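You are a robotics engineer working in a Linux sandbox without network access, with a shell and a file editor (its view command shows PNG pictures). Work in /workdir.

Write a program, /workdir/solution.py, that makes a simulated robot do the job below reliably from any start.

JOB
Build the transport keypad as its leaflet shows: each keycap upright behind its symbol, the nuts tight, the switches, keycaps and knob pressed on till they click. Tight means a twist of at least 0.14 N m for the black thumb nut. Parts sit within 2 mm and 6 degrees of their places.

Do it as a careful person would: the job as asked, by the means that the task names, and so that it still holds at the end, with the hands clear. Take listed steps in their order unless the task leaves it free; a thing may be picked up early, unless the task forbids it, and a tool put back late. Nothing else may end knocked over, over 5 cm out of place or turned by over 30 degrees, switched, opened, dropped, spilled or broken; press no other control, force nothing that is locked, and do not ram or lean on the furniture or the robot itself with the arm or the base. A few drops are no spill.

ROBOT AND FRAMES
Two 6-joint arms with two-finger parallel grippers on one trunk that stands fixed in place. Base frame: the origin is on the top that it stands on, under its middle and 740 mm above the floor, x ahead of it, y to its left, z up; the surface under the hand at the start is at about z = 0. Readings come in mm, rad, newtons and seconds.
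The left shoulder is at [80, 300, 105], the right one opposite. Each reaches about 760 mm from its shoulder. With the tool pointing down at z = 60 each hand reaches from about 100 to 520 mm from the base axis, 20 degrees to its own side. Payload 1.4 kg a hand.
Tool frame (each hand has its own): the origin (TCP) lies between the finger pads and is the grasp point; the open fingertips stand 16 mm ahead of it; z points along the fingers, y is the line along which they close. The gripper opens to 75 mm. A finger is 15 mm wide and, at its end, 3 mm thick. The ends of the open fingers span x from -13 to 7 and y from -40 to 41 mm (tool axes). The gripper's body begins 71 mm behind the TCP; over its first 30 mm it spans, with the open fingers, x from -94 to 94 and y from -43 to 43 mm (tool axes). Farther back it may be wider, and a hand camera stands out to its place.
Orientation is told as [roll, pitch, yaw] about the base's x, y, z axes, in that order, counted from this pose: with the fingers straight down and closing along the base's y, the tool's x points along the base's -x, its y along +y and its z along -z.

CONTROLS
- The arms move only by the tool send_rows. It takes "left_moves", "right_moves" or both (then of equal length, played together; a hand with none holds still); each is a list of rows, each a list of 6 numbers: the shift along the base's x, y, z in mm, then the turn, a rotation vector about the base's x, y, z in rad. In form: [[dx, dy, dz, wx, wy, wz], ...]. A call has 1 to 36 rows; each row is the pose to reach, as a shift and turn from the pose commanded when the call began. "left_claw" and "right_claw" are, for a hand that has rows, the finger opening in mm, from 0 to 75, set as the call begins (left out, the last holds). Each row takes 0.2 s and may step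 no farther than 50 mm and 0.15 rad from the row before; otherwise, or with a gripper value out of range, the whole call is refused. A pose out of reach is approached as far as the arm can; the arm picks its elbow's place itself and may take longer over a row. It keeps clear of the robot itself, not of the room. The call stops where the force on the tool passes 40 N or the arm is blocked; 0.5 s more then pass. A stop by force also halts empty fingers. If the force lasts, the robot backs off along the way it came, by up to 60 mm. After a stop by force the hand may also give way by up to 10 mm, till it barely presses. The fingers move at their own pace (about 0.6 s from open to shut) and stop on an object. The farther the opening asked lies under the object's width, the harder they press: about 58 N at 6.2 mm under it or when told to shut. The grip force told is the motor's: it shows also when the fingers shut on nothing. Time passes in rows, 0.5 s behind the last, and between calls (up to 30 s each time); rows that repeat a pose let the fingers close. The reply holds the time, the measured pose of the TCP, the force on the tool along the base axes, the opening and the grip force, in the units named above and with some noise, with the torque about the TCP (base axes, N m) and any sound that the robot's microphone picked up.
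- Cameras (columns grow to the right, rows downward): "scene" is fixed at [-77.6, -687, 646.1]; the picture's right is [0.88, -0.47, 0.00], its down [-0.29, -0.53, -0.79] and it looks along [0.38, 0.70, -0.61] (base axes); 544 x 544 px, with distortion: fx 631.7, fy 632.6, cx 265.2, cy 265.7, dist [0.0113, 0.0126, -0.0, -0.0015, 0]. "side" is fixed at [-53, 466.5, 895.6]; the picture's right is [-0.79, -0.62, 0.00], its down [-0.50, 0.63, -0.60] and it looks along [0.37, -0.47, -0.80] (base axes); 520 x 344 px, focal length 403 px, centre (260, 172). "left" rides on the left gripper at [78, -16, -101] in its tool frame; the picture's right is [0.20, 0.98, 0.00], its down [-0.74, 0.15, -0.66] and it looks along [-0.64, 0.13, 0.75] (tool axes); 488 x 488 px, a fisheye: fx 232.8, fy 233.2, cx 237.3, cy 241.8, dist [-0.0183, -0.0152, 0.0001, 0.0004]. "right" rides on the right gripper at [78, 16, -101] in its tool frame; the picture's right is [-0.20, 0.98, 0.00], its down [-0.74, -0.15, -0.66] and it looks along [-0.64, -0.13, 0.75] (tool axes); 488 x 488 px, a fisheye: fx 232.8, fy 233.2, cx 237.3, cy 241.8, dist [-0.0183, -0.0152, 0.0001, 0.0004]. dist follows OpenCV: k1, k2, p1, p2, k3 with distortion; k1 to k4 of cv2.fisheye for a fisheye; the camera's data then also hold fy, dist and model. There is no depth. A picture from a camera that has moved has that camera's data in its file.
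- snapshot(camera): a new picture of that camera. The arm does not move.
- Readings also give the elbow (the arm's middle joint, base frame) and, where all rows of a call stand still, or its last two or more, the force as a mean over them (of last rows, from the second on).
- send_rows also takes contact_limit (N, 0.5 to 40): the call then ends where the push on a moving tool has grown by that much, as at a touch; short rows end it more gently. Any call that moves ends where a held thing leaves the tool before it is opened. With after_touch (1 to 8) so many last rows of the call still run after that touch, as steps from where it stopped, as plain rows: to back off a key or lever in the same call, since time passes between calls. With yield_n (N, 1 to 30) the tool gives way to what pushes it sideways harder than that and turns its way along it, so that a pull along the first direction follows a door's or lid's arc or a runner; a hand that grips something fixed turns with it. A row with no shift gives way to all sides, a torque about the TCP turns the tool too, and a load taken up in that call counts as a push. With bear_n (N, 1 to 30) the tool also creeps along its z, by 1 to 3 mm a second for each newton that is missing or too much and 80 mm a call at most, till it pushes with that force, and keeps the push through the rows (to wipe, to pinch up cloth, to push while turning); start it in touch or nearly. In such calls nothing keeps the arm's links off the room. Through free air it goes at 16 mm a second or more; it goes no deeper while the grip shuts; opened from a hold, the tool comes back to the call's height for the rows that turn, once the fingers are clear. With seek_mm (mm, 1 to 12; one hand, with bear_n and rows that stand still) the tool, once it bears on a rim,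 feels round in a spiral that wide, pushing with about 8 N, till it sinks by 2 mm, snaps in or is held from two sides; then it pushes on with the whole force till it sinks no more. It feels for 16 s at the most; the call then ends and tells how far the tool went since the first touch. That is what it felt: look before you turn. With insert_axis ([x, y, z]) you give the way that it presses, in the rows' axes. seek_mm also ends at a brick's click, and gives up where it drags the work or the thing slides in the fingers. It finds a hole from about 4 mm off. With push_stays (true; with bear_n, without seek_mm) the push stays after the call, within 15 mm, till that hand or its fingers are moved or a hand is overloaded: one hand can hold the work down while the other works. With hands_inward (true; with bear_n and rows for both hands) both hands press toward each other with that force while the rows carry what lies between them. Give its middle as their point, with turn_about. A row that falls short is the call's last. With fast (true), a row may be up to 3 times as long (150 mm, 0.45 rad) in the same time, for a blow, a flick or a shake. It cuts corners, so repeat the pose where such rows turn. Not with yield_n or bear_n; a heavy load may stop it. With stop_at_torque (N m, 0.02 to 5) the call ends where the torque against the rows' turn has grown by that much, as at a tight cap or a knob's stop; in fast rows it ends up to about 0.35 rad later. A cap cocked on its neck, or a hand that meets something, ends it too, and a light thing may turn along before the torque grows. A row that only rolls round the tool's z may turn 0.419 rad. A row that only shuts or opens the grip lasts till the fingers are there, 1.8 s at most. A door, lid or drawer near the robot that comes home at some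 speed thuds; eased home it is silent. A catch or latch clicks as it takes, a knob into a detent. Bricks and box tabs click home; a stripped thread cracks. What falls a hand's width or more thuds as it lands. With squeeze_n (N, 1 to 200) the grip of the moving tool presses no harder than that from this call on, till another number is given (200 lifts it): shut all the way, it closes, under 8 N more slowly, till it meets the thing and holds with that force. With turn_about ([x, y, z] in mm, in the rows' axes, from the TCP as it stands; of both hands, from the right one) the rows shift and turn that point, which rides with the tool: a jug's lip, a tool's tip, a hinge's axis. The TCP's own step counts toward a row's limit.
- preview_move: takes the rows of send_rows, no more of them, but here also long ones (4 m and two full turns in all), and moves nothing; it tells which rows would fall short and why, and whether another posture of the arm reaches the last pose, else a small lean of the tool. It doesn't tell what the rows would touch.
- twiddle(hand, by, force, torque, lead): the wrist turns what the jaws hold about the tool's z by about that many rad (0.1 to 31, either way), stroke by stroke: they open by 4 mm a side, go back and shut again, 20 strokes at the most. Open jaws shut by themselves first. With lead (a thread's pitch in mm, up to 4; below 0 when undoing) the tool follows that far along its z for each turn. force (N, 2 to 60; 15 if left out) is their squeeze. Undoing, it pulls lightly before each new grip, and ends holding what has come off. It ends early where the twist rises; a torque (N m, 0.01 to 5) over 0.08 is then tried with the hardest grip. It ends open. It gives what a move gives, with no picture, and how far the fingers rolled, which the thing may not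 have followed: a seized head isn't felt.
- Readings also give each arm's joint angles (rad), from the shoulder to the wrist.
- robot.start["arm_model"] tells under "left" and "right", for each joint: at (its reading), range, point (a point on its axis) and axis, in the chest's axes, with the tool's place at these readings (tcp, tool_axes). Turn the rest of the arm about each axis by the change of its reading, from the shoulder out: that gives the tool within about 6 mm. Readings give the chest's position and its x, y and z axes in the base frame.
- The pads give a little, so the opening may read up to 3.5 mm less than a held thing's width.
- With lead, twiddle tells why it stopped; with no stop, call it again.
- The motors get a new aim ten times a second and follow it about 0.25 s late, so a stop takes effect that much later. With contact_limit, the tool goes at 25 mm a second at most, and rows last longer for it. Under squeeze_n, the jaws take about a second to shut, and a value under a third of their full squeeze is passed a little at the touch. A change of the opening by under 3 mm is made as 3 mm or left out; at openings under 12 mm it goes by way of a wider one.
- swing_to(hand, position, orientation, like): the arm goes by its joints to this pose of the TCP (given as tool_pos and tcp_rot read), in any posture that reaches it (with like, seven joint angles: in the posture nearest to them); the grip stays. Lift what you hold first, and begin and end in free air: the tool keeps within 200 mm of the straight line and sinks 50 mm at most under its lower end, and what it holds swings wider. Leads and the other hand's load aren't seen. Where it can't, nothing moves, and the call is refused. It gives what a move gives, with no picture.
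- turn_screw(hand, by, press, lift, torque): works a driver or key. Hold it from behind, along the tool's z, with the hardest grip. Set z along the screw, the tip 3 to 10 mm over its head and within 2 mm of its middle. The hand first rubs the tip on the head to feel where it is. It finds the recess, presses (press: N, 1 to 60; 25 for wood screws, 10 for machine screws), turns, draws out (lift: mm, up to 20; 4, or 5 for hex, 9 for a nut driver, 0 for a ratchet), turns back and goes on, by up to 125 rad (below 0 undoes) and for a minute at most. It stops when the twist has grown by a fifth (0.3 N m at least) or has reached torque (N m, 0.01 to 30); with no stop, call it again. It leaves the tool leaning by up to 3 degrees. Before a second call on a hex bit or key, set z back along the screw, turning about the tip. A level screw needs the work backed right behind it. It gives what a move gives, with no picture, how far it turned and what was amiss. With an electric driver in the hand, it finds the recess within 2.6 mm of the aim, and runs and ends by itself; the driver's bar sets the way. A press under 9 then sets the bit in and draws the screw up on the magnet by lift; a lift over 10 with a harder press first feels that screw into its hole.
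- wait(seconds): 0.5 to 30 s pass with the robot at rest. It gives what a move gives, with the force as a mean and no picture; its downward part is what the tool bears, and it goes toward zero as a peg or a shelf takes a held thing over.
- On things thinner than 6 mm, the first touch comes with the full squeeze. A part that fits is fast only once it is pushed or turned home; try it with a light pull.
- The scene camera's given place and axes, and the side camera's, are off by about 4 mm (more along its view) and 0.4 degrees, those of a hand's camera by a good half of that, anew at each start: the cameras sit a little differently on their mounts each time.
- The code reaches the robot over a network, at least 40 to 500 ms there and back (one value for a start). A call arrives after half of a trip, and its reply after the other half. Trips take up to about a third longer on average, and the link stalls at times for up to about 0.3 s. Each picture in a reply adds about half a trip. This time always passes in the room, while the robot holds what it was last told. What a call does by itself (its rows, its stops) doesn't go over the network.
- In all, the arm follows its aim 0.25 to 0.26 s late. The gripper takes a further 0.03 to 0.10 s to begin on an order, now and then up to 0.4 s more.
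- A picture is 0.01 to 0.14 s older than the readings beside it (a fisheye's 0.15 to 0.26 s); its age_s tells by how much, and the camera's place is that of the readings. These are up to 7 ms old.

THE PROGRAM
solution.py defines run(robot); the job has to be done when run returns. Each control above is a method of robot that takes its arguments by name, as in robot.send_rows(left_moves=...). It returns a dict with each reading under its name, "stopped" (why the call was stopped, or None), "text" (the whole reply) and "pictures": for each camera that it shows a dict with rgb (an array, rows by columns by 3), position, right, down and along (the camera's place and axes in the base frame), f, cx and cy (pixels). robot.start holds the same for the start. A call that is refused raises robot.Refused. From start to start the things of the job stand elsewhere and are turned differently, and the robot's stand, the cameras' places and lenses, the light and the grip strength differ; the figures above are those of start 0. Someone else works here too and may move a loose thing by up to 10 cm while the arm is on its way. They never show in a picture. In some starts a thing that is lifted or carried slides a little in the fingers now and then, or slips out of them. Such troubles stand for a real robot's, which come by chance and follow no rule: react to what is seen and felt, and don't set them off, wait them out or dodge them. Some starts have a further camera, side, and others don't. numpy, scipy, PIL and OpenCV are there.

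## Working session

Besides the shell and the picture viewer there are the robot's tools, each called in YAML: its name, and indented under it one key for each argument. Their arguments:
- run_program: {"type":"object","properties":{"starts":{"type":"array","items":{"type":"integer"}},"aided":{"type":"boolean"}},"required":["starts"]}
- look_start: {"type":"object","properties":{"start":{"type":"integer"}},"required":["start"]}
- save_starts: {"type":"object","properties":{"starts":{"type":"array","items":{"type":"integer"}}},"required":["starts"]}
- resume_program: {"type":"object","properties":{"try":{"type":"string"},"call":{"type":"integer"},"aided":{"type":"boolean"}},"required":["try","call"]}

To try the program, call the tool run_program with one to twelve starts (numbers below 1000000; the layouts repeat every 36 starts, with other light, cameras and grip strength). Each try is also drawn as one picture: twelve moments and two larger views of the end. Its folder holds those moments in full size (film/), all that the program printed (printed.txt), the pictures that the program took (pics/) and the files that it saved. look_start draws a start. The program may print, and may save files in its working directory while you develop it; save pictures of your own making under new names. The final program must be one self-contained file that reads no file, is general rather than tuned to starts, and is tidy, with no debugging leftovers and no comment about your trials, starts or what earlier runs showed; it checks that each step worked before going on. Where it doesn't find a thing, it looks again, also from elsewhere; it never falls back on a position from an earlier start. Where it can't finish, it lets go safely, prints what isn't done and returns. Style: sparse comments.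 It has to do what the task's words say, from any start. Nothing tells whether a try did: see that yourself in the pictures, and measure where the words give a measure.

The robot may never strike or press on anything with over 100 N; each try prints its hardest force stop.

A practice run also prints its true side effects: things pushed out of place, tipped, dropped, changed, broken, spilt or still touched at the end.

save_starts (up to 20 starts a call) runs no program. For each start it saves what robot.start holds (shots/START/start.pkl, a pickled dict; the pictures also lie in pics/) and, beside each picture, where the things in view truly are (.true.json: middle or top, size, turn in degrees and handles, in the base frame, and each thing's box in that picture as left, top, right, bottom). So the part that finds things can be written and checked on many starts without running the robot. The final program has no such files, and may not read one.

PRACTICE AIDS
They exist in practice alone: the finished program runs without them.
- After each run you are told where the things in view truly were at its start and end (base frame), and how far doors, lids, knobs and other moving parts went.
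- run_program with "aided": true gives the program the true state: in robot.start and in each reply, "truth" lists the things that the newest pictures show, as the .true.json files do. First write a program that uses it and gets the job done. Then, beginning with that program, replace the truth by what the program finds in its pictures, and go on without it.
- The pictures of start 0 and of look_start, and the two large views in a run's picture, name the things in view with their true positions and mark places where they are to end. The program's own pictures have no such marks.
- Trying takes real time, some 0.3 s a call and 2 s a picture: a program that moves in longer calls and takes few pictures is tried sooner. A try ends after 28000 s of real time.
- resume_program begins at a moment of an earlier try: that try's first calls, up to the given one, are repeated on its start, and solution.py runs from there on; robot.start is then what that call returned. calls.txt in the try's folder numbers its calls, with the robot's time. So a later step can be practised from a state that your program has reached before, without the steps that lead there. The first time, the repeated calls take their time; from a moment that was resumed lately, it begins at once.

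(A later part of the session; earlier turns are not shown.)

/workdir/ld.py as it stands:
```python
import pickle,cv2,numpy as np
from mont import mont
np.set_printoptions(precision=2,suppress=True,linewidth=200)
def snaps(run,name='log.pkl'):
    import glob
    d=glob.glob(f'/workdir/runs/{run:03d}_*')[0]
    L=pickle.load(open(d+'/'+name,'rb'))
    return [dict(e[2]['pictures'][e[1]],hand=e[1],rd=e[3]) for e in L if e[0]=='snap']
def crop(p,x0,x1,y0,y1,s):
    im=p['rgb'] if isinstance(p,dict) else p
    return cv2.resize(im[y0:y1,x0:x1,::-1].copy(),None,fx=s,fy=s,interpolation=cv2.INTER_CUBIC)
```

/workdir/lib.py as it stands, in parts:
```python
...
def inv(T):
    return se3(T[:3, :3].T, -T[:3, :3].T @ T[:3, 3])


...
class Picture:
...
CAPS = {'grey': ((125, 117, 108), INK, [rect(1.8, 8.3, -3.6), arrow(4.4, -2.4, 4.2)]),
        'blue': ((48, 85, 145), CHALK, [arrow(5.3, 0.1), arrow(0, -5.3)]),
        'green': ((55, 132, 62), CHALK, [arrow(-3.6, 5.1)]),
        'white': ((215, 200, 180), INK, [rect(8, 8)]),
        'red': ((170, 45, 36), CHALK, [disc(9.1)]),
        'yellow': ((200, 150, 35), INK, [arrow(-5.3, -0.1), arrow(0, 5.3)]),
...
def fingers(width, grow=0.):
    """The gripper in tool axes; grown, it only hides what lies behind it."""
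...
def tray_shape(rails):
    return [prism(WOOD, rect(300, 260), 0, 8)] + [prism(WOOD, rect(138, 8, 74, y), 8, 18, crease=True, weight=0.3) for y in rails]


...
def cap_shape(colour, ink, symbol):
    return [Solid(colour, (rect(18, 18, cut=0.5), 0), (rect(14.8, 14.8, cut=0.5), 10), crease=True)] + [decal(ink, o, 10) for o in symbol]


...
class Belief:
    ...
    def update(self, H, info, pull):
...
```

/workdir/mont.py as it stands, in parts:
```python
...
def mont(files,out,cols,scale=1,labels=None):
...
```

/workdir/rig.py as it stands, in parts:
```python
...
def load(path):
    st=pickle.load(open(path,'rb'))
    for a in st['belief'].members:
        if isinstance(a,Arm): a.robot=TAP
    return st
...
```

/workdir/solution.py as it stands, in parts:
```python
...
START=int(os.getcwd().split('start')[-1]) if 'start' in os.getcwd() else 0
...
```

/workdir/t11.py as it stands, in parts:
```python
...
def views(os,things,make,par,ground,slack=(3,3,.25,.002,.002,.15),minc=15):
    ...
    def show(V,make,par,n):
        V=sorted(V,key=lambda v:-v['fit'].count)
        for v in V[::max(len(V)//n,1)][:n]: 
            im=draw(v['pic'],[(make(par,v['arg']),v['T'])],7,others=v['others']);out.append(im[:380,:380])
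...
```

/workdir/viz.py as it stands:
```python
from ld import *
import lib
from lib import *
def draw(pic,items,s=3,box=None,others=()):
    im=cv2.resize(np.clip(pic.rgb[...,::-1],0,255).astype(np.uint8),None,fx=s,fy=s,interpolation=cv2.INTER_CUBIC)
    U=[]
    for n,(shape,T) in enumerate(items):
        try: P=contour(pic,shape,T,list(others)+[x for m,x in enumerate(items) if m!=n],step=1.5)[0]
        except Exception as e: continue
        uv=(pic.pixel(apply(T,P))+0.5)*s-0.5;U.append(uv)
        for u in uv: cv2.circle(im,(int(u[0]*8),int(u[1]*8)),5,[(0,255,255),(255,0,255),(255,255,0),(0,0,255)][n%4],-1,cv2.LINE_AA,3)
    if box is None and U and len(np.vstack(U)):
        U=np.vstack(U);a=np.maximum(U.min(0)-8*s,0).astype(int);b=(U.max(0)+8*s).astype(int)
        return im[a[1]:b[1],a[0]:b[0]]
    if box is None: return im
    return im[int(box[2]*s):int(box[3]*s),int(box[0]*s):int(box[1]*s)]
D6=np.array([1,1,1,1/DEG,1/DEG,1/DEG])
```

```bash
cd /workdir; grep -n -A200 "squeeze_n': 30" runs/011_start0/out.txt | cut -c1-200 | grep -v " fit " | head -150
```

```text
61:[38 t65] l send 6 {'squeeze_n': 30, 'left_claw': 0.0} [477.82 272.72  26.03] yaw-18.4 tilt5.6 F [-0.29  0.26  0.55] Tz 0.0 w 49.3 26.8
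62-[39 t70] l send 20  [256.3   21.59  66.83] yaw-0.6 tilt0.8 F [-0.99  1.09 -0.85] Tz 0.02 w 49.3 26.7
65-[41 t72] l send 5  [255.47 -12.84  57.11] yaw-0.8 tilt0.5 F [-1.46  2.1  -0.73] Tz 0.01 w 49.3 27.4
68-[43 t73] l send 1  [254.92 -11.91  54.94] yaw0.1 tilt0.2 F [-3.3  4.5 -1.7] Tz -0.04 w 49.3 27.0
69-[44 t74] l send 1  [254.95 -12.89  55.25] yaw0.1 tilt0.1 F [-2.1  3.2 -1.5] Tz 0.03 w 49.3 27.1
70-[45 t75] l send 1  [254.72 -13.38  56.03] yaw-0.3 tilt0.0 F [-3.3  3.9 -0.7] Tz -0.01 w 49.3 27.5
71-[46 t76] l send 1  [255.32 -13.12  56.3 ] yaw-0.2 tilt0.1 F [-0.2  0.2 -0.2] Tz 0.03 w 49.3 27.0
72-[47 t76] l send 1  [254.92 -12.67  55.85] yaw-0.2 tilt0.1 F [ 0.8 -1.  -0.5] Tz 0.02 w 49.3 26.5
73-[48 t77] l send 1  [254.74 -12.24  52.24] yaw-0.1 tilt0.2 F [ 0.8 -0.9  1.7] Tz 0.01 w 49.3 26.9
74-[48 t77]    off [ 0.41 -0.13 19.09  0.04  0.07  0.02] aim z 20.2
75-[49 t78] l send 1  [254.93 -12.42  51.62] yaw-0.1 tilt0.2 F [ 1.3 -0.3  1.1] Tz -0.01 w 49.3 27.2
76-[49 t78]    off [ 0.22  0.05 18.47  0.03  0.06  0.02] aim z 17.7
77-[50 t79] l send 1  [255.13 -12.22  49.14] yaw-0.1 tilt0.5 F [ 1.6 -2.9  0.8] Tz -0.01 w 49.3 27.5
78-[50 t79]    off [-0.01 -0.1  16.02  0.23  0.24  0.  ] aim z 15.2
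79-[51 t80] l send 1  [255.91 -12.22  46.8 ] yaw0.1 tilt0.1 F [ 1.9 -3.1  0.1] Tz -0.03 w 49.3 26.6
80-[51 t80]    off [-0.73 -0.22 13.63 -0.08 -0.05  0.22] aim z 12.7
81-[52 t80] l send 1  [255.05 -12.13  43.18] yaw-0.1 tilt0.1 F [ 0.8 -1.1  1.1] Tz 0.01 w 49.3 26.5
82-[52 t80]    off [ 0.13 -0.25 10.01  0.01 -0.02  0.07] aim z 7.7
83-[53 t81] l send 1  [254.93 -12.03  38.25] yaw-0.1 tilt0.2 F [ 0.4 -0.3  0.1] Tz -0.01 w 49.3 27.1
84-[53 t81]    off [ 0.22 -0.36  5.1   0.01  0.09  0.09] aim z 2.7
85-[54 t82] l send 1  [255.05 -12.08  33.17] yaw-0.1 tilt0.1 F [ 0.2 -0.5  0.3] Tz 0.02 w 49.3 26.1
86-[54 t82]    off [ 0.13 -0.3  -0.    0.01 -0.02  0.07] aim z -2.3
87-[55 t83] l send 1  [254.82 -12.32  32.86] yaw-0.2 tilt0.1 F [0.4 0.5 5.6] Tz 0.01 w 49.3 26.9
88-[55 t83]    off [ 0.35 -0.03 -0.31  0.01 -0.02 -0.09] aim z -7.3
89-[56 t84] l send 1  [254.95 -12.32  33.05] yaw-0.2 tilt0.2 F [ 1.  -1.   3.4] Tz 0.03 w 49.3 27.4
90-[57 t85] l send 4 {'left_claw': 64.0} [253.86 -10.79  28.57] yaw-0.1 tilt0.2 F [-0.25  0.61  0.78] Tz 0.02 w 64.0 0.1
91-[58 t87] l send 5  [253.57 -11.    60.03] yaw-0.2 tilt0.2 F [-0.7   1.11 -1.23] Tz -0.01 w 64.0 0.0
94-[59 t87] on base [ 0.59 -0.24 22.32  0.12  0.08 -0.01]
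95-[60 t94] l send 30 {'left_claw': 68.0} [376.53 264.24  61.04] yaw89.2 tilt0.3 F [-1.65  0.1  -0.35] Tz -0.07 w 68.2 0.1
97-[62 t96] l send 6  [381.29 266.46  34.08] yaw89.6 tilt0.2 F [-0.06 -0.42  0.87] Tz 0.01 w 68.2 0.0
98-[63 t97] l send 1  [379.02 266.24  30.66] yaw90.0 tilt0.2 F [0.4 0.1 0.3] Tz -0.01 w 68.2 0.0
99:[64 t100] l send 6 {'squeeze_n': 30, 'left_claw': 0.0} [378.82 266.16  29.06] yaw90.1 tilt0.2 F [ 0.39 -0.23  0.19] Tz -0.03 w 49.3 27.6
100-[65 t106] l send 27  [268.89  23.91  66.73] yaw0.4 tilt0.4 F [-1.94  1.82 -1.5 ] Tz -0.01 w 49.3 27.8
103-[67 t107] l send 5  [267.26  -9.98  54.76] yaw0.3 tilt0.3 F [-1.61  1.75 -1.36] Tz 0.0 w 49.3 28.2
106-[69 t108] l send 1  [265.67 -11.53  55.28] yaw0.2 tilt0.2 F [ 0.2 -0.6 -0.2] Tz 0.01 w 49.3 28.0
107-[70 t109] l send 1  [265.49 -12.37  53.73] yaw-0.1 tilt0.3 F [-2.5  4.  -2.6] Tz -0.03 w 49.3 28.0
108-[71 t110] l send 1  [266.14 -12.76  54.06] yaw-0.1 tilt0.0 F [ 0.8 -0.1 -1.8] Tz -0.06 w 49.3 27.7
109-[72 t111] l send 1  [265.84 -12.56  52.15] yaw-0.1 tilt0.2 F [ 0.8 -0.4  0.4] Tz -0.01 w 49.3 28.0
110-[72 t111]    off [ 0.45  0.39 15.57 -0.19 -0.18 -0.07] aim z 15.0
111-[73 t112] l send 1  [266.49 -12.67  49.47] yaw0.0 tilt0.2 F [ 1.1 -0.7  0.9] Tz -0.01 w 49.3 28.0
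112-[73 t112]    off [-0.21  0.51 12.89 -0.07 -0.13  0.03] aim z 12.5
113-[74 t113] l send 1  [266.57 -11.33  45.98] yaw0.1 tilt0.2 F [ 3.1 -3.2 -0.2] Tz -0.01 w 49.3 27.1
114-[74 t113]    off [-0.31 -0.8   9.4   0.13  0.    0.12] aim z 10.0
115-[75 t114] l send 1  [265.13 -12.31  43.75] yaw-0.1 tilt0.1 F [-3.5  3.5 -2.4] Tz -0.02 w 49.3 28.1
116-[75 t114]    off [ 1.11  0.16  7.17 -0.06  0.11 -0.07] aim z 7.5
117-[76 t114] l send 1  [266.75 -12.69  41.44] yaw0.1 tilt0.4 F [ 0.5 -2.3  0.2] Tz 0.06 w 49.3 28.0
118-[76 t114]    off [-0.53  0.58  4.87  0.22  0.21  0.12] aim z 2.5
119-[77 t115] l send 1  [265.25 -12.92  38.37] yaw-0.1 tilt0.4 F [ 2.2 -1.   3.6] Tz -0.04 w 49.3 27.6
120-[77 t115]    off [ 0.97  0.83  1.79  0.28  0.21 -0.07] aim z -2.5
121-[78 t116] l send 1  [266.61 -12.16  38.18] yaw0.1 tilt0.3 F [ 0.1 -1.4  3. ] Tz 0.0 w 49.3 28.1
122-[78 t116]    off [-0.36  0.05  1.6   0.26  0.07  0.11] aim z -7.5
123-[79 t117] l send 1  [266.2  -12.35  38.38] yaw-0.0 tilt0.4 F [0.1 0.  3.1] Tz -0.02 w 49.3 28.2
124-[80 t118] l send 4 {'left_claw': 64.0} [266.36 -12.35  38.28] yaw0.1 tilt0.4 F [-0.08  0.32  1.15] Tz 0.01 w 63.3 0.1
125-[81 t120] l send 5  [266.26 -12.99  66.33] yaw0.0 tilt0.6 F [-0.15  0.14 -1.38] Tz 0.01 w 63.3 0.0
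128-[82 t120] on base [ 0.54 -0.16 27.9  -0.35  0.03 -0.02]
129-[83 t124] l send 14  [302.59 299.04  97.46] yaw0.1 tilt0.3 F [ 0.8 -1.   0.6] Tz -0.02 w 63.3 0.2
130-[83 t124] CHECKPOINT c1
131-[84 t126] r send 9 {'right_claw': 40.0} [ 437.66 -204.67   57.76] yaw0.3 tilt1.1 F [-3.59 -1.25 -0.98] Tz 0.0 w 39.5 0.1
135-[86 t128] r send 5  [ 433.73 -206.21   34.2 ] yaw0.3 tilt0.5 F [ 0.9 -0.2  0.4] Tz 0.02 w 39.5 0.0
136-[87 t129] r send 1  [ 433.11 -206.43   28.66] yaw0.3 tilt0.5 F [-0.5 -0.3 -0.1] Tz 0.03 w 39.5 0.1
137-[88 t130] r send 1  [ 434.74 -205.8    28.28] yaw-0.0 tilt0.2 F [-1.6 -0.2  0.3] Tz 0.01 w 39.5 0.1
138-[89 t130] r send 1  [ 434.74 -205.8    28.28] yaw-0.0 tilt0.2 F [-0.6  0.4 -0.4] Tz 0.03 w 39.5 0.0
139-[90 t131] r send 1  [ 436.31 -205.66   28.21] yaw0.1 tilt0.2 F [4.5 1.9 0.3] Tz -0.07 w 39.5 0.1
140-[91 t132] r send 1  [ 435.29 -205.86   27.33] yaw0.1 tilt0.1 F [ 0.7 -0.2  0.4] Tz 0.01 w 39.5 0.0
141-[92 t133] r send 1  [ 434.73 -206.07   27.52] yaw0.1 tilt0.2 F [1.4 0.2 0. ] Tz 0.0 w 39.5 0.1
143-[94 t136] r send 6 {'squeeze_n': 20, 'right_claw': 0.0} [ 433.97 -207.13   30.33] yaw0.4 tilt0.3 F [-1.38 -0.37 -0.31] Tz 0.02 w 20.6 15.7
145-[96 t142] r send 23  [382.61 -17.24  73.8 ] yaw126.1 tilt0.6 F [-0.85 -1.17 -0.24] Tz -0.01 w 20.6 16.7
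149-[98 t143] r send 1  [382.37 -13.61  65.9 ] yaw126.1 tilt0.2 F [-0.6 -0.4 -0.4] Tz 0.05 w 20.6 16.2
150-[99 t144] r send 1  [382.71 -13.74  65.27] yaw126.2 tilt0.2 F [3.1 2.5 1.1] Tz 0.01 w 20.6 16.7
151-[100 t144] r send 1  [382.54 -13.91  64.9 ] yaw126.1 tilt0.1 F [-0.1 -0.3 -0.6] Tz 0.02 w 20.6 16.7
152-[101 t145] r send 1  [382.64 -13.98  64.9 ] yaw126.1 tilt0.1 F [ 0.  -0.5 -0.5] Tz 0.03 w 20.6 16.2
153-[102 t146] r send 1  [383.48 -13.05  63.34] yaw126.1 tilt0.4 F [-0.4  1.9  2.2] Tz -0.01 w 20.6 16.5
154-[102 t146]    off [ 0.68 -1.34 13.92 -0.14 -0.05  0.04] aim z 13.0
155-[103 t147] r send 1  [383.49 -13.52  62.97] yaw126.1 tilt0.8 F [3.2 2.7 3.9] Tz -0.03 w 20.6 16.7
156-[103 t147]    off [ 0.31 -1.2  13.56 -0.48 -0.08  0.03] aim z 10.5
157-[104 t148] r send 1  [383.31 -13.5   62.68] yaw126.1 tilt1.1 F [1.6 1.9 2.6] Tz 0.01 w 20.6 16.2
158-[104 t148]    off [ 0.44 -1.21 13.27 -0.82 -0.12  0.03] aim z 8.0
159-[105 t148] r send 1  [383.37 -13.66  62.28] yaw126.1 tilt1.1 F [0.8 1.5 4.6] Tz -0.04 w 20.6 15.4
160-[105 t148]    off [ 0.28 -1.16 12.87 -0.82 -0.12  0.06] aim z 3.0
164-[106 t148] CHECKPOINT c2
165-[107 t150] r send 1  [382.88 -13.5   62.4 ] yaw126.1 tilt0.9 F [-1.3  0.1  4.4] Tz 0.01 w 20.6 16.1
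166-[108 t153] r send 13 {'stop_at_torque': 0.2} [380.53 -14.88  55.5 ] yaw46.6 tilt1.3 F [-1.6 -2.2  1.3] Tz 0.02 w 20.6 16.2
167-[109 t156] r send 13 {'stop_at_torque': 0.2} [380.26 -12.73  54.59] yaw-33.9 tilt2.3 F [ 1.1 -0.1  2.6] Tz 0.01 w 20.6 16.9
168-[109 t156] stroke 0 [ 2.01 -0.19 33.63]
169-[110 t157] r send 1  [380.22 -12.74  54.73] yaw-33.9 tilt2.8 F [3.  2.9 4.3] Tz 0.01 w 20.6 17.2
170-[111 t158] r send 3 {'right_claw': 34.0} [378.39 -14.27  50.53] yaw-33.9 tilt2.4 F [1.48 1.28 0.78] Tz 0.02 w 33.9 0.1
171-[112 t164] r send 24  [382.95 -18.15  48.88] yaw125.2 tilt0.2 F [-1.3 -3.2 -0.3] Tz -0.02 w 33.9 0.1
175-[113 t164] nut [-114.89   -0.06   31.95] base [266.56 -13.17  -0.03   0.     0.01 179.91]
176-[114 t165] r send 1  [382.83 -12.99  54.59] yaw125.8 tilt0.6 F [0.7 0.2 0.1] Tz -0.03 w 33.9 0.0
177-[115 t166] r send 1  [382.36 -13.78  53.57] yaw125.8 tilt0.1 F [1.5 2.2 1. ] Tz -0.02 w 33.9 0.1
178-[116 t166] r send 1  [381.85 -13.17  52.96] yaw126.0 tilt0.2 F [-1.5 -2.1 -0.6] Tz 0.02 w 33.9 0.1
179-[117 t169] r send 5 {'squeeze_n': 20, 'right_claw': 0.0} [380.96 -12.37  52.07] yaw126.1 tilt0.4 F [ 0.03 -0.59  0.03] Tz 0.01 w 20.6 16.2
180-[118 t170] r send 1  [381.32 -12.24  51.97] yaw126.0 tilt0.3 F [0.6 1.5 1.9] Tz -0.02 w 20.6 16.8
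181-[119 t173] r send 13 {'stop_at_torque': 0.2} [383.02 -10.81  52.03] yaw46.6 tilt1.1 F [4.3 3.4 3. ] Tz 0.04 w 20.6 15.8
182-[120 t176] r send 13 {'stop_at_torque': 0.2} [383.08 -13.72  50.83] yaw-33.9 tilt1.1 F [0.7 0.  3.1] Tz 0.08 w 20.6 15.8
183-[120 t176] stroke 1 [-1.53  0.37 29.86]
184-[121 t177] r send 1  [383.08 -13.72  50.83] yaw-33.9 tilt1.1 F [1.7 1.7 1.9] Tz 0.01 w 20.6 16.1
185-[122 t178] r send 3 {'right_claw': 34.0} [382.07 -13.98  49.46] yaw-34.0 tilt0.8 F [1.27 1.08 0.63] Tz 0.02 w 33.6 0.1
186-[123 t184] r send 24  [380.95 -18.85  49.86] yaw125.2 tilt1.9 F [-1.3 -1.  -0.3] Tz -0.02 w 33.6 0.0
190-[124 t184] nut [-114.83   -0.16   31.28] base [266.84 -12.52  -0.03   0.     0.02 179.83]
191-[125 t185] r send 1  [381.63  -9.34  54.64] yaw125.8 tilt0.9 F [-1.3 -0.5 -0.6] Tz -0.03 w 33.6 0.1
192-[126 t186] r send 1  [381.39  -9.88  53.1 ] yaw126.5 tilt0.6 F [0.  1.6 0.6] Tz -0.03 w 33.6 0.0
193-[127 t186] r send 1  [381.25 -12.63  51.03] yaw126.1 tilt0.3 F [2.5 4.2 0.8] Tz -0.02 w 33.6 0.0
194-[128 t187] r send 1  [380.22 -13.27  51.72] yaw125.8 tilt0.4 F [-3.3 -4.6 -1. ] Tz 0.04 w 33.6 0.0
195-[129 t188] r send 1  [383.14 -11.87  52.16] yaw125.8 tilt0.1 F [1.3 1.6 0.3] Tz -0.02 w 33.6 0.0
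196-[130 t189] r send 1  [381.92 -12.98  50.39] yaw125.8 tilt0.3 F [-0.3  0.9  1.2] Tz -0.04 w 33.6 0.0
197-[131 t191] r send 5 {'squeeze_n': 20, 'right_claw': 0.0} [382.04 -13.4   49.44] yaw125.8 tilt0.4 F [-0.25 -0.13 -0.12] Tz -0.03 w 21.0 17.1
198-[132 t192] r send 1  [381.89 -13.37  49.2 ] yaw125.8 tilt0.3 F [0.6 1.3 1.9] Tz 0.04 w 21.0 17.2
199-[133 t195] r send 13 {'stop_at_torque': 0.2} [380.91 -13.58  49.57] yaw46.2 tilt0.4 F [-1.3 -0.7 -0.8] Tz 0.02 w 20.6 16.9
200-[134 t198] r send 13 {'stop_at_torque': 0.2} [380.95 -13.37  48.44] yaw-34.0 tilt0.4 F [-2.8 -2.   0.4] Tz 0.03 w 20.6 17.2
201-[134 t198] stroke 2 [ 0.89  0.52 27.48]
202-[135 t199] r send 1  [381.35 -13.47  48.65] yaw-34.0 tilt0.4 F [-1.4  0.5 -0.6] Tz 0.03 w 20.6 16.9
203-[136 t200] r send 3 {'right_claw': 34.0} [381.02 -13.9   49.15] yaw-34.0 tilt0.4 F [-1.89 -0.96 -0.74] Tz 0.04 w 33.9 0.0
204-[137 t206] r send 24  [384.57 -14.43  51.38] yaw124.9 tilt0.6 F [ 1.3  1.8 -0.6] Tz 0.03 w 33.9 0.1
208-[138 t206] nut [-114.75   -0.25   31.01] base [267.01 -12.59  -0.03  -0.     0.02 179.56]
209-[139 t207] r send 1  [382.84 -14.52  51.45] yaw125.6 tilt0.4 F [ 0.6  0.9 -0.6] Tz 0.02 w 33.9 0.1
210-[140 t208] r send 1  [381.62 -13.72  51.84] yaw125.6 tilt0.2 F [2.2 1.1 1.1] Tz -0.02 w 33.9 0.1
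211-[141 t210] r send 5 {'squeeze_n': 20, 'right_claw': 0.0} [381.33 -13.93  51.54] yaw125.9 tilt0.1 F [0.97 0.77 0.16] Tz -0.01 w 21.0 16.7
212-[142 t211] r send 1  [381.32 -13.53  51.55] yaw125.9 tilt0.0 F [4.3 2.9 1.2] Tz 0.05 w 21.0 16.3
213-[143 t214] r send 13 {'stop_at_torque': 0.2} [381.1  -12.06  52.16] yaw46.4 tilt0.8 F [-0.6 -2.4 -0.4] Tz 0.05 w 21.3 16.6
214-[144 t218] r send 13 {'stop_at_torque': 0.2} [382.67 -14.43  50.97] yaw-34.1 tilt1.4 F [ 0.  -0.7  0.7] Tz 0.06 w 21.3 16.8
215-[144 t218] stroke 3 [-0.67  0.97 30.  ]
216-[145 t218] r send 1  [382.59 -14.38  51.07] yaw-34.2 tilt1.4 F [ 0.4  0.  -0.5] Tz 0.0 w 21.3 16.9
217-[146 t220] r send 3 {'right_claw': 34.0} [382.63 -14.25  50.29] yaw-34.3 tilt1.4 F [0.87 0.42 0.18] Tz 0.05 w 34.3 0.1
218-[147 t225] r send 24  [383.29 -14.45  50.51] yaw124.8 tilt1.0 F [1.6 1.1 0.9] Tz 0.01 w 34.3 0.1
222-[148 t225] nut [-114.67   -0.31   30.48] base [267.01 -12.38  -0.03  -0.     0.02 179.71]
223-[149 t226] r send 1  [382.47 -13.65  50.06] yaw125.5 tilt0.5 F [-2.5 -3.  -1.1] Tz 0.01 w 34.3 0.1
224-[150 t227] r send 1  [382.65 -12.64  51.48] yaw125.8 tilt0.3 F [1.7 1.5 0.5] Tz 0.01 w 34.3 0.0
225-[151 t228] r send 1  [381.46 -12.13  51.1 ] yaw125.9 tilt0.1 F [ 0.7  0.2 -0.1] Tz -0.03 w 34.3 0.0
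226-[152 t229] r send 1  [381.65 -12.19  52.04] yaw126.1 tilt0.2 F [1.5 1.8 0.3] Tz 0.01 w 34.3 0.2
227-[153 t229] r send 1  [381.16 -12.89  52.78] yaw125.9 tilt0.0 F [2.1 2.8 0.2] Tz -0.01 w 34.3 0.1
228-[154 t230] r send 1  [381.14 -12.5   52.58] yaw125.7 tilt0.1 F [1.  1.3 0.8] Tz 0.0 w 34.3 0.1
229-[155 t233] r send 5 {'squeeze_n': 20, 'right_claw': 0.0} [380.91 -12.91  53.22] yaw125.6 tilt0.1 F [-1.49 -1.68 -0.09] Tz 0.02 w 21.0 17.2
230-[156 t234] r send 1  [381.12 -12.67  52.96] yaw125.6 tilt0.1 F [ 0.5 -0.1  3.7] Tz -0.01 w 21.0 17.7
231-[157 t237] r send 13 {'stop_at_torque': 0.2} [382.58 -11.44  52.98] yaw46.2 tilt0.9 F [-1.9 -1.8  0.7] Tz 0.04 w 21.0 16.9
232-[158 t240] r send 13 {'stop_at_torque': 0.2} [382.34 -13.23  51.84] yaw-34.1 tilt0.7 F [-2.4 -0.4  1.3] Tz 0.03 w 21.0 16.0
233-[158 t240] stroke 4 [-0.33  0.29 30.87]
234-[159 t241] r send 1  [382.52 -13.41  52.07] yaw-34.1 tilt0.6 F [ 1.  -0.9  2.3] Tz -0.03 w 21.0 16.3
235-[160 t242] r send 3 {'right_claw': 34.0} [382.18 -13.54  48.6 ] yaw-34.5 tilt0.6 F [ 0.16 -0.18  0.43] Tz 0.04 w 33.9 0.1
236-[161 t248] r send 24  [384.69 -13.82  44.35] yaw124.7 tilt0.4 F [-3.1 -2.9 -0.6] Tz -0.05 w 33.9 0.0
240-[162 t248] nut [-114.64   -0.4    30.3 ] base [266.96 -13.05  -0.03  -0.     0.02 179.69]
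241-[163 t249] r send 1  [382.51 -13.81  48.14] yaw125.9 tilt0.4 F [-2.1 -3.3 -1.3] Tz 0.03 w 33.9 0.0
242-[164 t250] r send 1  [381.58 -14.41  50.64] yaw125.9 tilt0.3 F [ 1.4  0.3 -0.7] Tz -0.02 w 33.9 0.1
243-[165 t250] r send 1  [382.04 -12.92  52.55] yaw125.9 tilt0.3 F [ 1.2  1.6 -0.3] Tz 0.01 w 33.9 0.0
244-[166 t251] r send 1  [381.94 -12.92  52.45] yaw125.9 tilt0.3 F [ 1.4  1.8 -0.5] Tz -0.02 w 33.9 0.1
245-[167 t252] r send 1  [381.03 -13.78  52.44] yaw125.9 tilt0.1 F [-0.8 -0.7  0.5] Tz 0.0 w 33.9 0.1
246-[168 t253] r send 1  [380.54 -14.15  52.48] yaw125.7 tilt0.1 F [-3.5 -4.6 -1.8] Tz 0.01 w 33.9 0.0
247-[169 t255] r send 5 {'squeeze_n': 20, 'right_claw': 0.0} [381.21 -13.6   52.55] yaw125.6 tilt0.1 F [-0.4  -0.98 -0.07] Tz 0.0 w 21.0 17.2
248-[170 t256] r send 1  [381.67 -13.31  52.24] yaw125.6 tilt0.2 F [1.9 1.9 5.4] Tz 0.02 w 21.0 17.0
249-[171 t259] r send 13 {'stop_at_torque': 0.2} [381.92 -12.09  52.17] yaw46.4 tilt0.8 F [ 0.  -0.7  1. ] Tz 0.04 w 21.0 17.1
```

```bash
cd /workdir; for s in 36 72; do grep -E "off|stroke|nut \[|on base|fit nut" runs/011_start$s/out.txt | cut -c1-150 | tail -n 48; done; cat > show.py <<'E'
# show.py RUN[:START] n1 n2 ... : overlays of the fits in the views taken at those calls
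from viz import *
import sys,glob
def shape_of(kind):
    if kind in CAPS: return cap_shape(*CAPS[kind])
    return tray_shape((-65,65) if kind=='rack' else ()) if kind in('rack','tray') else getattr(lib,kind+'_shape')()
def run_dir(run):
    a=str(run).split(':')
    return sorted(glob.glob(f'/workdir/runs/{int(a[0]):03d}_'+('start'+a[1] if a[1:] else '*')))[0]
def load_views(run):
    V=pickle.load(open(run_dir(run)+'/views.pkl','rb'))
    for v in V:
        p=Picture.__new__(Picture);p.__dict__.update(v['pic']);p.rgb=p.rgb.astype(np.float32);v['pic']=p
    return V
if __name__=='__main__':
    a=sys.argv[1:];s=2;box=(0,488,0,400);cols=2;plain=False
    while a[0][0]=='-':
        o=a.pop(0)
        if o=='-z': s=4;box=(160,320,130,290);cols=3
        if o=='-s': s=1.3;cols=3
        if o=='-p': plain=True
    V={v['n']:v for v in load_views(a[0])};ims=[]
    for n in a[1:]:
        v=V[int(n)];kinds=[d[0] for d in v['drawn']]
        ims.append(draw(v['pic'],[] if plain else [(shape_of(d[0]),d[1]) for d in v['drawn']],s,box,[(fingers(v['width'],1.2),inv(v['lens']))]+[(shape_of(k),T) for k,T in v['all'] if k not in kinds]))
    mont(ims,'/workdir/v/a.png',min(cols,len(ims)),labels=a[1:])
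E
python show.py -z 11:0 93 95 97 106 113 162
```

```text
[54 t80]    off [-0.32 -0.21  6.54  0.    0.12 -0.01] aim z 4.0
[55 t81]    off [ 0.39 -0.07  0.95 -0.05  0.11 -0.09] aim z -1.0
[56 t82]    off [ 0.24  0.34 -0.35  0.13  0.23 -0.1 ] aim z -6.0
[57 t83]    off [-0.03  0.43 -0.63  0.17  0.11  0.01] aim z -11.0
[61 t87] on base [ 0.51 -0.53 22.31  0.04  0.07 -0.13]
[71 t108]    off [ 0.57 -0.82 11.71 -0.32 -0.   -0.02] aim z 14.6
[72 t109]    off [-0.17  0.57 11.17 -0.1   0.21 -0.  ] aim z 12.1
[73 t110]    off [ 1.    0.23  7.97  0.08 -0.   -0.02] aim z 9.6
[74 t110]    off [ 0.27  0.34  6.84  0.19 -0.01  0.12] aim z 7.1
[75 t111]    off [0.17 0.15 1.94 0.3  0.09 0.11] aim z 2.1
[76 t112]    off [0.24 0.11 0.33 0.3  0.09 0.11] aim z -2.9
[77 t112]    off [0.7  0.61 0.02 0.3  0.09 0.08] aim z -7.9
[81 t116] on base [ 0.5   0.45 27.7  -0.16  0.05  0.03]
[84 t122]   fit nut 0.68 30 [-0.99  1.04 -1.25 -0.02  0.21  0.07] sd [3.21 3.18 1.13] 0.02s
[84 t122]   fit nut 0.64 28 [ 2.88  3.14  0.01  0.12 -0.15 -0.25] sd [1.08 0.91 0.92] 0.02s
[91 t128]   fit nut 0.58 30 [ 0.13 -0.25 -0.49 -0.    0.08  0.16] sd [0.68 0.44 0.71] 0.03s
[93 t132]   fit nut 0.49 16 [-0.11  0.08 -0.19 -0.07  0.12 -0.02] sd [0.72 0.25 0.54] 0.03s
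[95 t137]   fit nut 0.48 16 [ 0.56  0.14  0.02 -0.14  0.06 -0.04] sd [0.72 0.25 0.54] 0.02s
[98 t139]    off [ 1.03  0.02 14.6  -0.08 -0.16  0.14] aim z 13.6
[99 t140]    off [ 1.    0.01 14.5  -0.08 -0.16  0.17] aim z 11.1
[100 t141]    off [ 0.95 -0.12 14.42 -0.2  -0.17  0.14] aim z 8.6
[101 t142]    off [ 0.53 -0.03 14.3  -0.06 -0.02  0.08] aim z 6.1
[102 t142]    off [ 0.51 -0.37 13.93 -0.19 -0.02  0.08] aim z 1.1
[103 t142]   fit nut 0.46 14 [ 0.35  0.14 -0.02 -0.14  0.11 -0.03] sd [0.72 0.25 0.54] 0.03s
[106 t150] stroke 0 [ 1.05  0.6  33.6 ]
[110 t157]   fit nut 0.67 38 [ 0.17 -0.06 -1.74  0.08  0.02  0.01] sd [0.33 0.39 2.27] 0.02s
[110 t157] nut [-114.88   -0.02   31.91] base [269.21 -13.55  -0.02  -0.01   0.02 179.69]
[120 t172] stroke 1 [-1.82  0.97 33.06]
[124 t179]   fit nut 0.75 43 [ 0.23 -0.27 -0.88  0.11  0.05  0.03] sd [0.23 0.36 1.14] 0.03s
[124 t179] nut [-114.75   -0.19   31.06] base [269.47 -13.94  -0.02  -0.02   0.01 179.63]
[134 t194] stroke 2 [-0.31 -0.1  31.58]
[138 t201]   fit nut 0.69 37 [-0.07 -0.2  -0.24  0.05  0.    0.03] sd [0.2  0.34 1.14] 0.04s
[138 t201] nut [-114.77   -0.28   30.84] base [269.51 -14.07  -0.02  -0.02   0.01 179.84]
[147 t215] stroke 3 [-0.37  1.44 28.2 ]
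[151 t222]   fit nut 0.71 37 [ 0.07 -0.04 -0.63  0.04  0.03 -0.  ] sd [0.19 0.33 1.13] 0.02s
[151 t222] nut [-114.75   -0.32   30.22] base [270.09 -14.38  -0.02  -0.02   0.01 179.78]
[159 t235] stroke 4 [-0.54  0.77 31.18]
[163 t242]   fit nut 0.72 39 [ 0.08 -0.21 -0.34  0.09  0.02  0.03] sd [0.18 0.32 1.14] 0.03s
[163 t242] nut [-114.71   -0.43   29.97] base [269.98 -14.85  -0.03  -0.02   0.01 179.46]
[169 t254] stroke 5 [ 0.18 -0.04 29.57]
[173 t261]   fit nut 0.67 36 [ 0.07 -0.14 -0.1   0.09  0.01  0.02] sd [0.18 0.31 1.13] 0.03s
[173 t261] nut [-114.69   -0.49   29.91] base [269.75 -14.69  -0.03  -0.02   0.01 179.37]
[183 t276] stroke 6 [-0.67  1.07 27.38]
[187 t283]   fit nut 0.70 38 [ 0.09 -0.09 -0.29  0.04 -0.01  0.01] sd [0.18 0.31 1.14] 0.02s
[187 t283] nut [-114.65   -0.54   29.62] base [269.57 -14.72  -0.03  -0.02   0.01 179.38]
[197 t298] stroke 7 [-0.7  0.4 30. ]
[201 t305]   fit nut 0.73 39 [-0.   -0.15 -0.94  0.09  0.01  0.02] sd [0.17 0.31 1.13] 0.03s
[201 t305] nut [-114.65   -0.6    28.8 ] base [269.74 -14.32  -0.03  -0.02   0.01 179.42]
[48 t97]    off [ 0.29  0.54 12.56  0.09 -0.02 -0.05] aim z 12.6
[49 t98]    off [ 0.79 -0.52  8.18 -0.01  0.09 -0.05] aim z 7.6
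[50 t99]    off [-0.24  0.37  3.83 -0.13  0.08  0.07] aim z 2.6
[51 t101]    off [-0.01 -0.18 -1.03 -0.13  0.08  0.05] aim z -2.4
[52 t102]    off [ 0.2   0.11 -0.98  0.12  0.18  0.06] aim z -7.4
[56 t107] on base [ 0.03 -0.38 22.23  0.12  0.12  0.01]
[71 t139]    off [-0.3   0.21 15.09  0.2  -0.03 -0.14] aim z 14.9
[72 t140]    off [ 0.28  0.06 13.65  0.09 -0.05 -0.07] aim z 12.4
[73 t141]    off [-0.17  0.64 12.09  0.1   0.04 -0.09] aim z 9.9
[74 t142]    off [ 0.5  -0.26  9.21  0.14  0.07 -0.1 ] aim z 7.4
[75 t143]    off [-0.1   0.65  4.61  0.1   0.04 -0.07] aim z 2.4
[76 t144]    off [ 0.4  -0.09  0.79  0.11  0.05 -0.08] aim z -2.6
[77 t146]    off [ 0.33 -0.09  0.23  0.1   0.04 -0.08] aim z -7.6
[81 t151] on base [ 0.53 -0.12 27.9  -0.33  0.13 -0.12]
[84 t158]   fit nut 0.72 31 [-1.53  0.41 -1.49 -0.03  0.25  0.  ] sd [3.21 3.17 1.14] 0.02s
[84 t158]   fit nut 0.70 31 [ 2.78  2.64 -0.03  0.07 -0.17 -0.03] sd [1.06 0.82 0.92] 0.02s
[91 t166]   fit nut 0.55 28 [ 0.61  0.84 -0.71 -0.06  0.1   0.06] sd [0.71 0.39 0.65] 0.02s
[93 t171]   fit nut 0.58 18 [ 1.02  0.12  0.31 -0.09  0.17 -0.03] sd [0.72 0.25 0.55] 0.04s
[95 t177]   fit nut 0.64 20 [ 0.13 -0.01 -0.04  0.04  0.14  0.  ] sd [0.41 0.19 0.46] 0.03s
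[100 t184]    off [-0.09 -0.08 13.56 -0.3   0.09 -0.09] aim z 12.2
[101 t185]    off [ 0.06  0.12 13.24 -0.53 -0.02 -0.07] aim z 9.7
[102 t186]    off [-0.34  0.24 13.05 -0.53  0.1  -0.1 ] aim z 7.2
[103 t187]    off [ 0.05 -0.08 13.06 -0.44  0.02 -0.09] aim z 2.2
[104 t187]   fit nut 0.59 18 [ 0.11  0.   -0.06  0.02  0.16  0.  ] sd [0.37 0.16 0.44] 0.03s
[107 t196] stroke 0 [ 1.99 -0.96 34.49]
[111 t205]   fit nut 0.72 38 [ 0.19 -0.06 -2.46  0.05  0.03  0.01] sd [0.33 0.39 2.27] 0.03s
[111 t205] nut [-114.87   -0.02   32.1 ] base [ 265.07  -11.21   -0.01    0.01   -0.03 -179.95]
[119 t222] stroke 1 [-0.63  0.05 32.14]
[123 t230]   fit nut 0.77 41 [ 0.13 -0.16 -0.81  0.08  0.01  0.02] sd [0.23 0.35 1.15] 0.02s
[123 t230] nut [-114.78   -0.12   31.33] base [ 265.28  -11.3    -0.01    0.01   -0.04 -179.98]
[133 t249] stroke 2 [-0.76  0.21 30.76]
[137 t258]   fit nut 0.73 38 [ 0.08 -0.23 -0.28  0.1   0.01  0.03] sd [0.21 0.34 1.14] 0.03s
[137 t258] nut [-114.73   -0.22   31.07] base [265.3  -11.27  -0.01  -0.01   0.04 180.  ]
[145 t274] stroke 3 [-0.82  0.02 30.46]
[149 t283]   fit nut 0.80 42 [ 0.11 -0.16 -0.51  0.08  0.03  0.02] sd [0.19 0.32 1.14] 0.03s
[149 t283] nut [-114.66   -0.31   30.56] base [ 265.28  -11.35   -0.01    0.01   -0.04 -179.94]
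[159 t302] stroke 4 [ 0.41  0.08 29.95]
[163 t311]   fit nut 0.68 36 [ 0.11 -0.12 -0.5   0.08  0.02  0.01] sd [0.18 0.31 1.13] 0.03s
[163 t311] nut [-114.63   -0.38   30.12] base [265.3  -11.65  -0.01  -0.01   0.04 179.85]
[169 t326] stroke 5 [-0.61 -0.28 28.93]
[173 t334]   fit nut 0.79 41 [ 0.16 -0.11 -0.34  0.06  0.01  0.01] sd [0.18 0.31 1.13] 0.03s
[173 t334] nut [-114.57   -0.44   29.8 ] base [ 265.4   -11.23   -0.01    0.01   -0.04 -179.95]
[183 t353] stroke 6 [-0.67  0.65 28.8 ]
[187 t362]   fit nut 0.79 43 [ 0.12 -0.07 -0.63  0.04  0.01  0.01] sd [0.17 0.3  1.12] 0.03s
[187 t362] nut [-114.54   -0.49   29.25] base [265.52 -11.52  -0.01  -0.01   0.04 179.79]
[195 t378] stroke 7 [-0.77  0.6  29.11]
[199 t387]   fit nut 0.75 39 [ 0.06 -0.12 -0.47  0.07  0.    0.02] sd [0.17 0.29 1.12] 0.03s
[199 t387] nut [-114.52   -0.54   28.86] base [265.46 -11.74  -0.01  -0.01   0.05 179.7 ]
```

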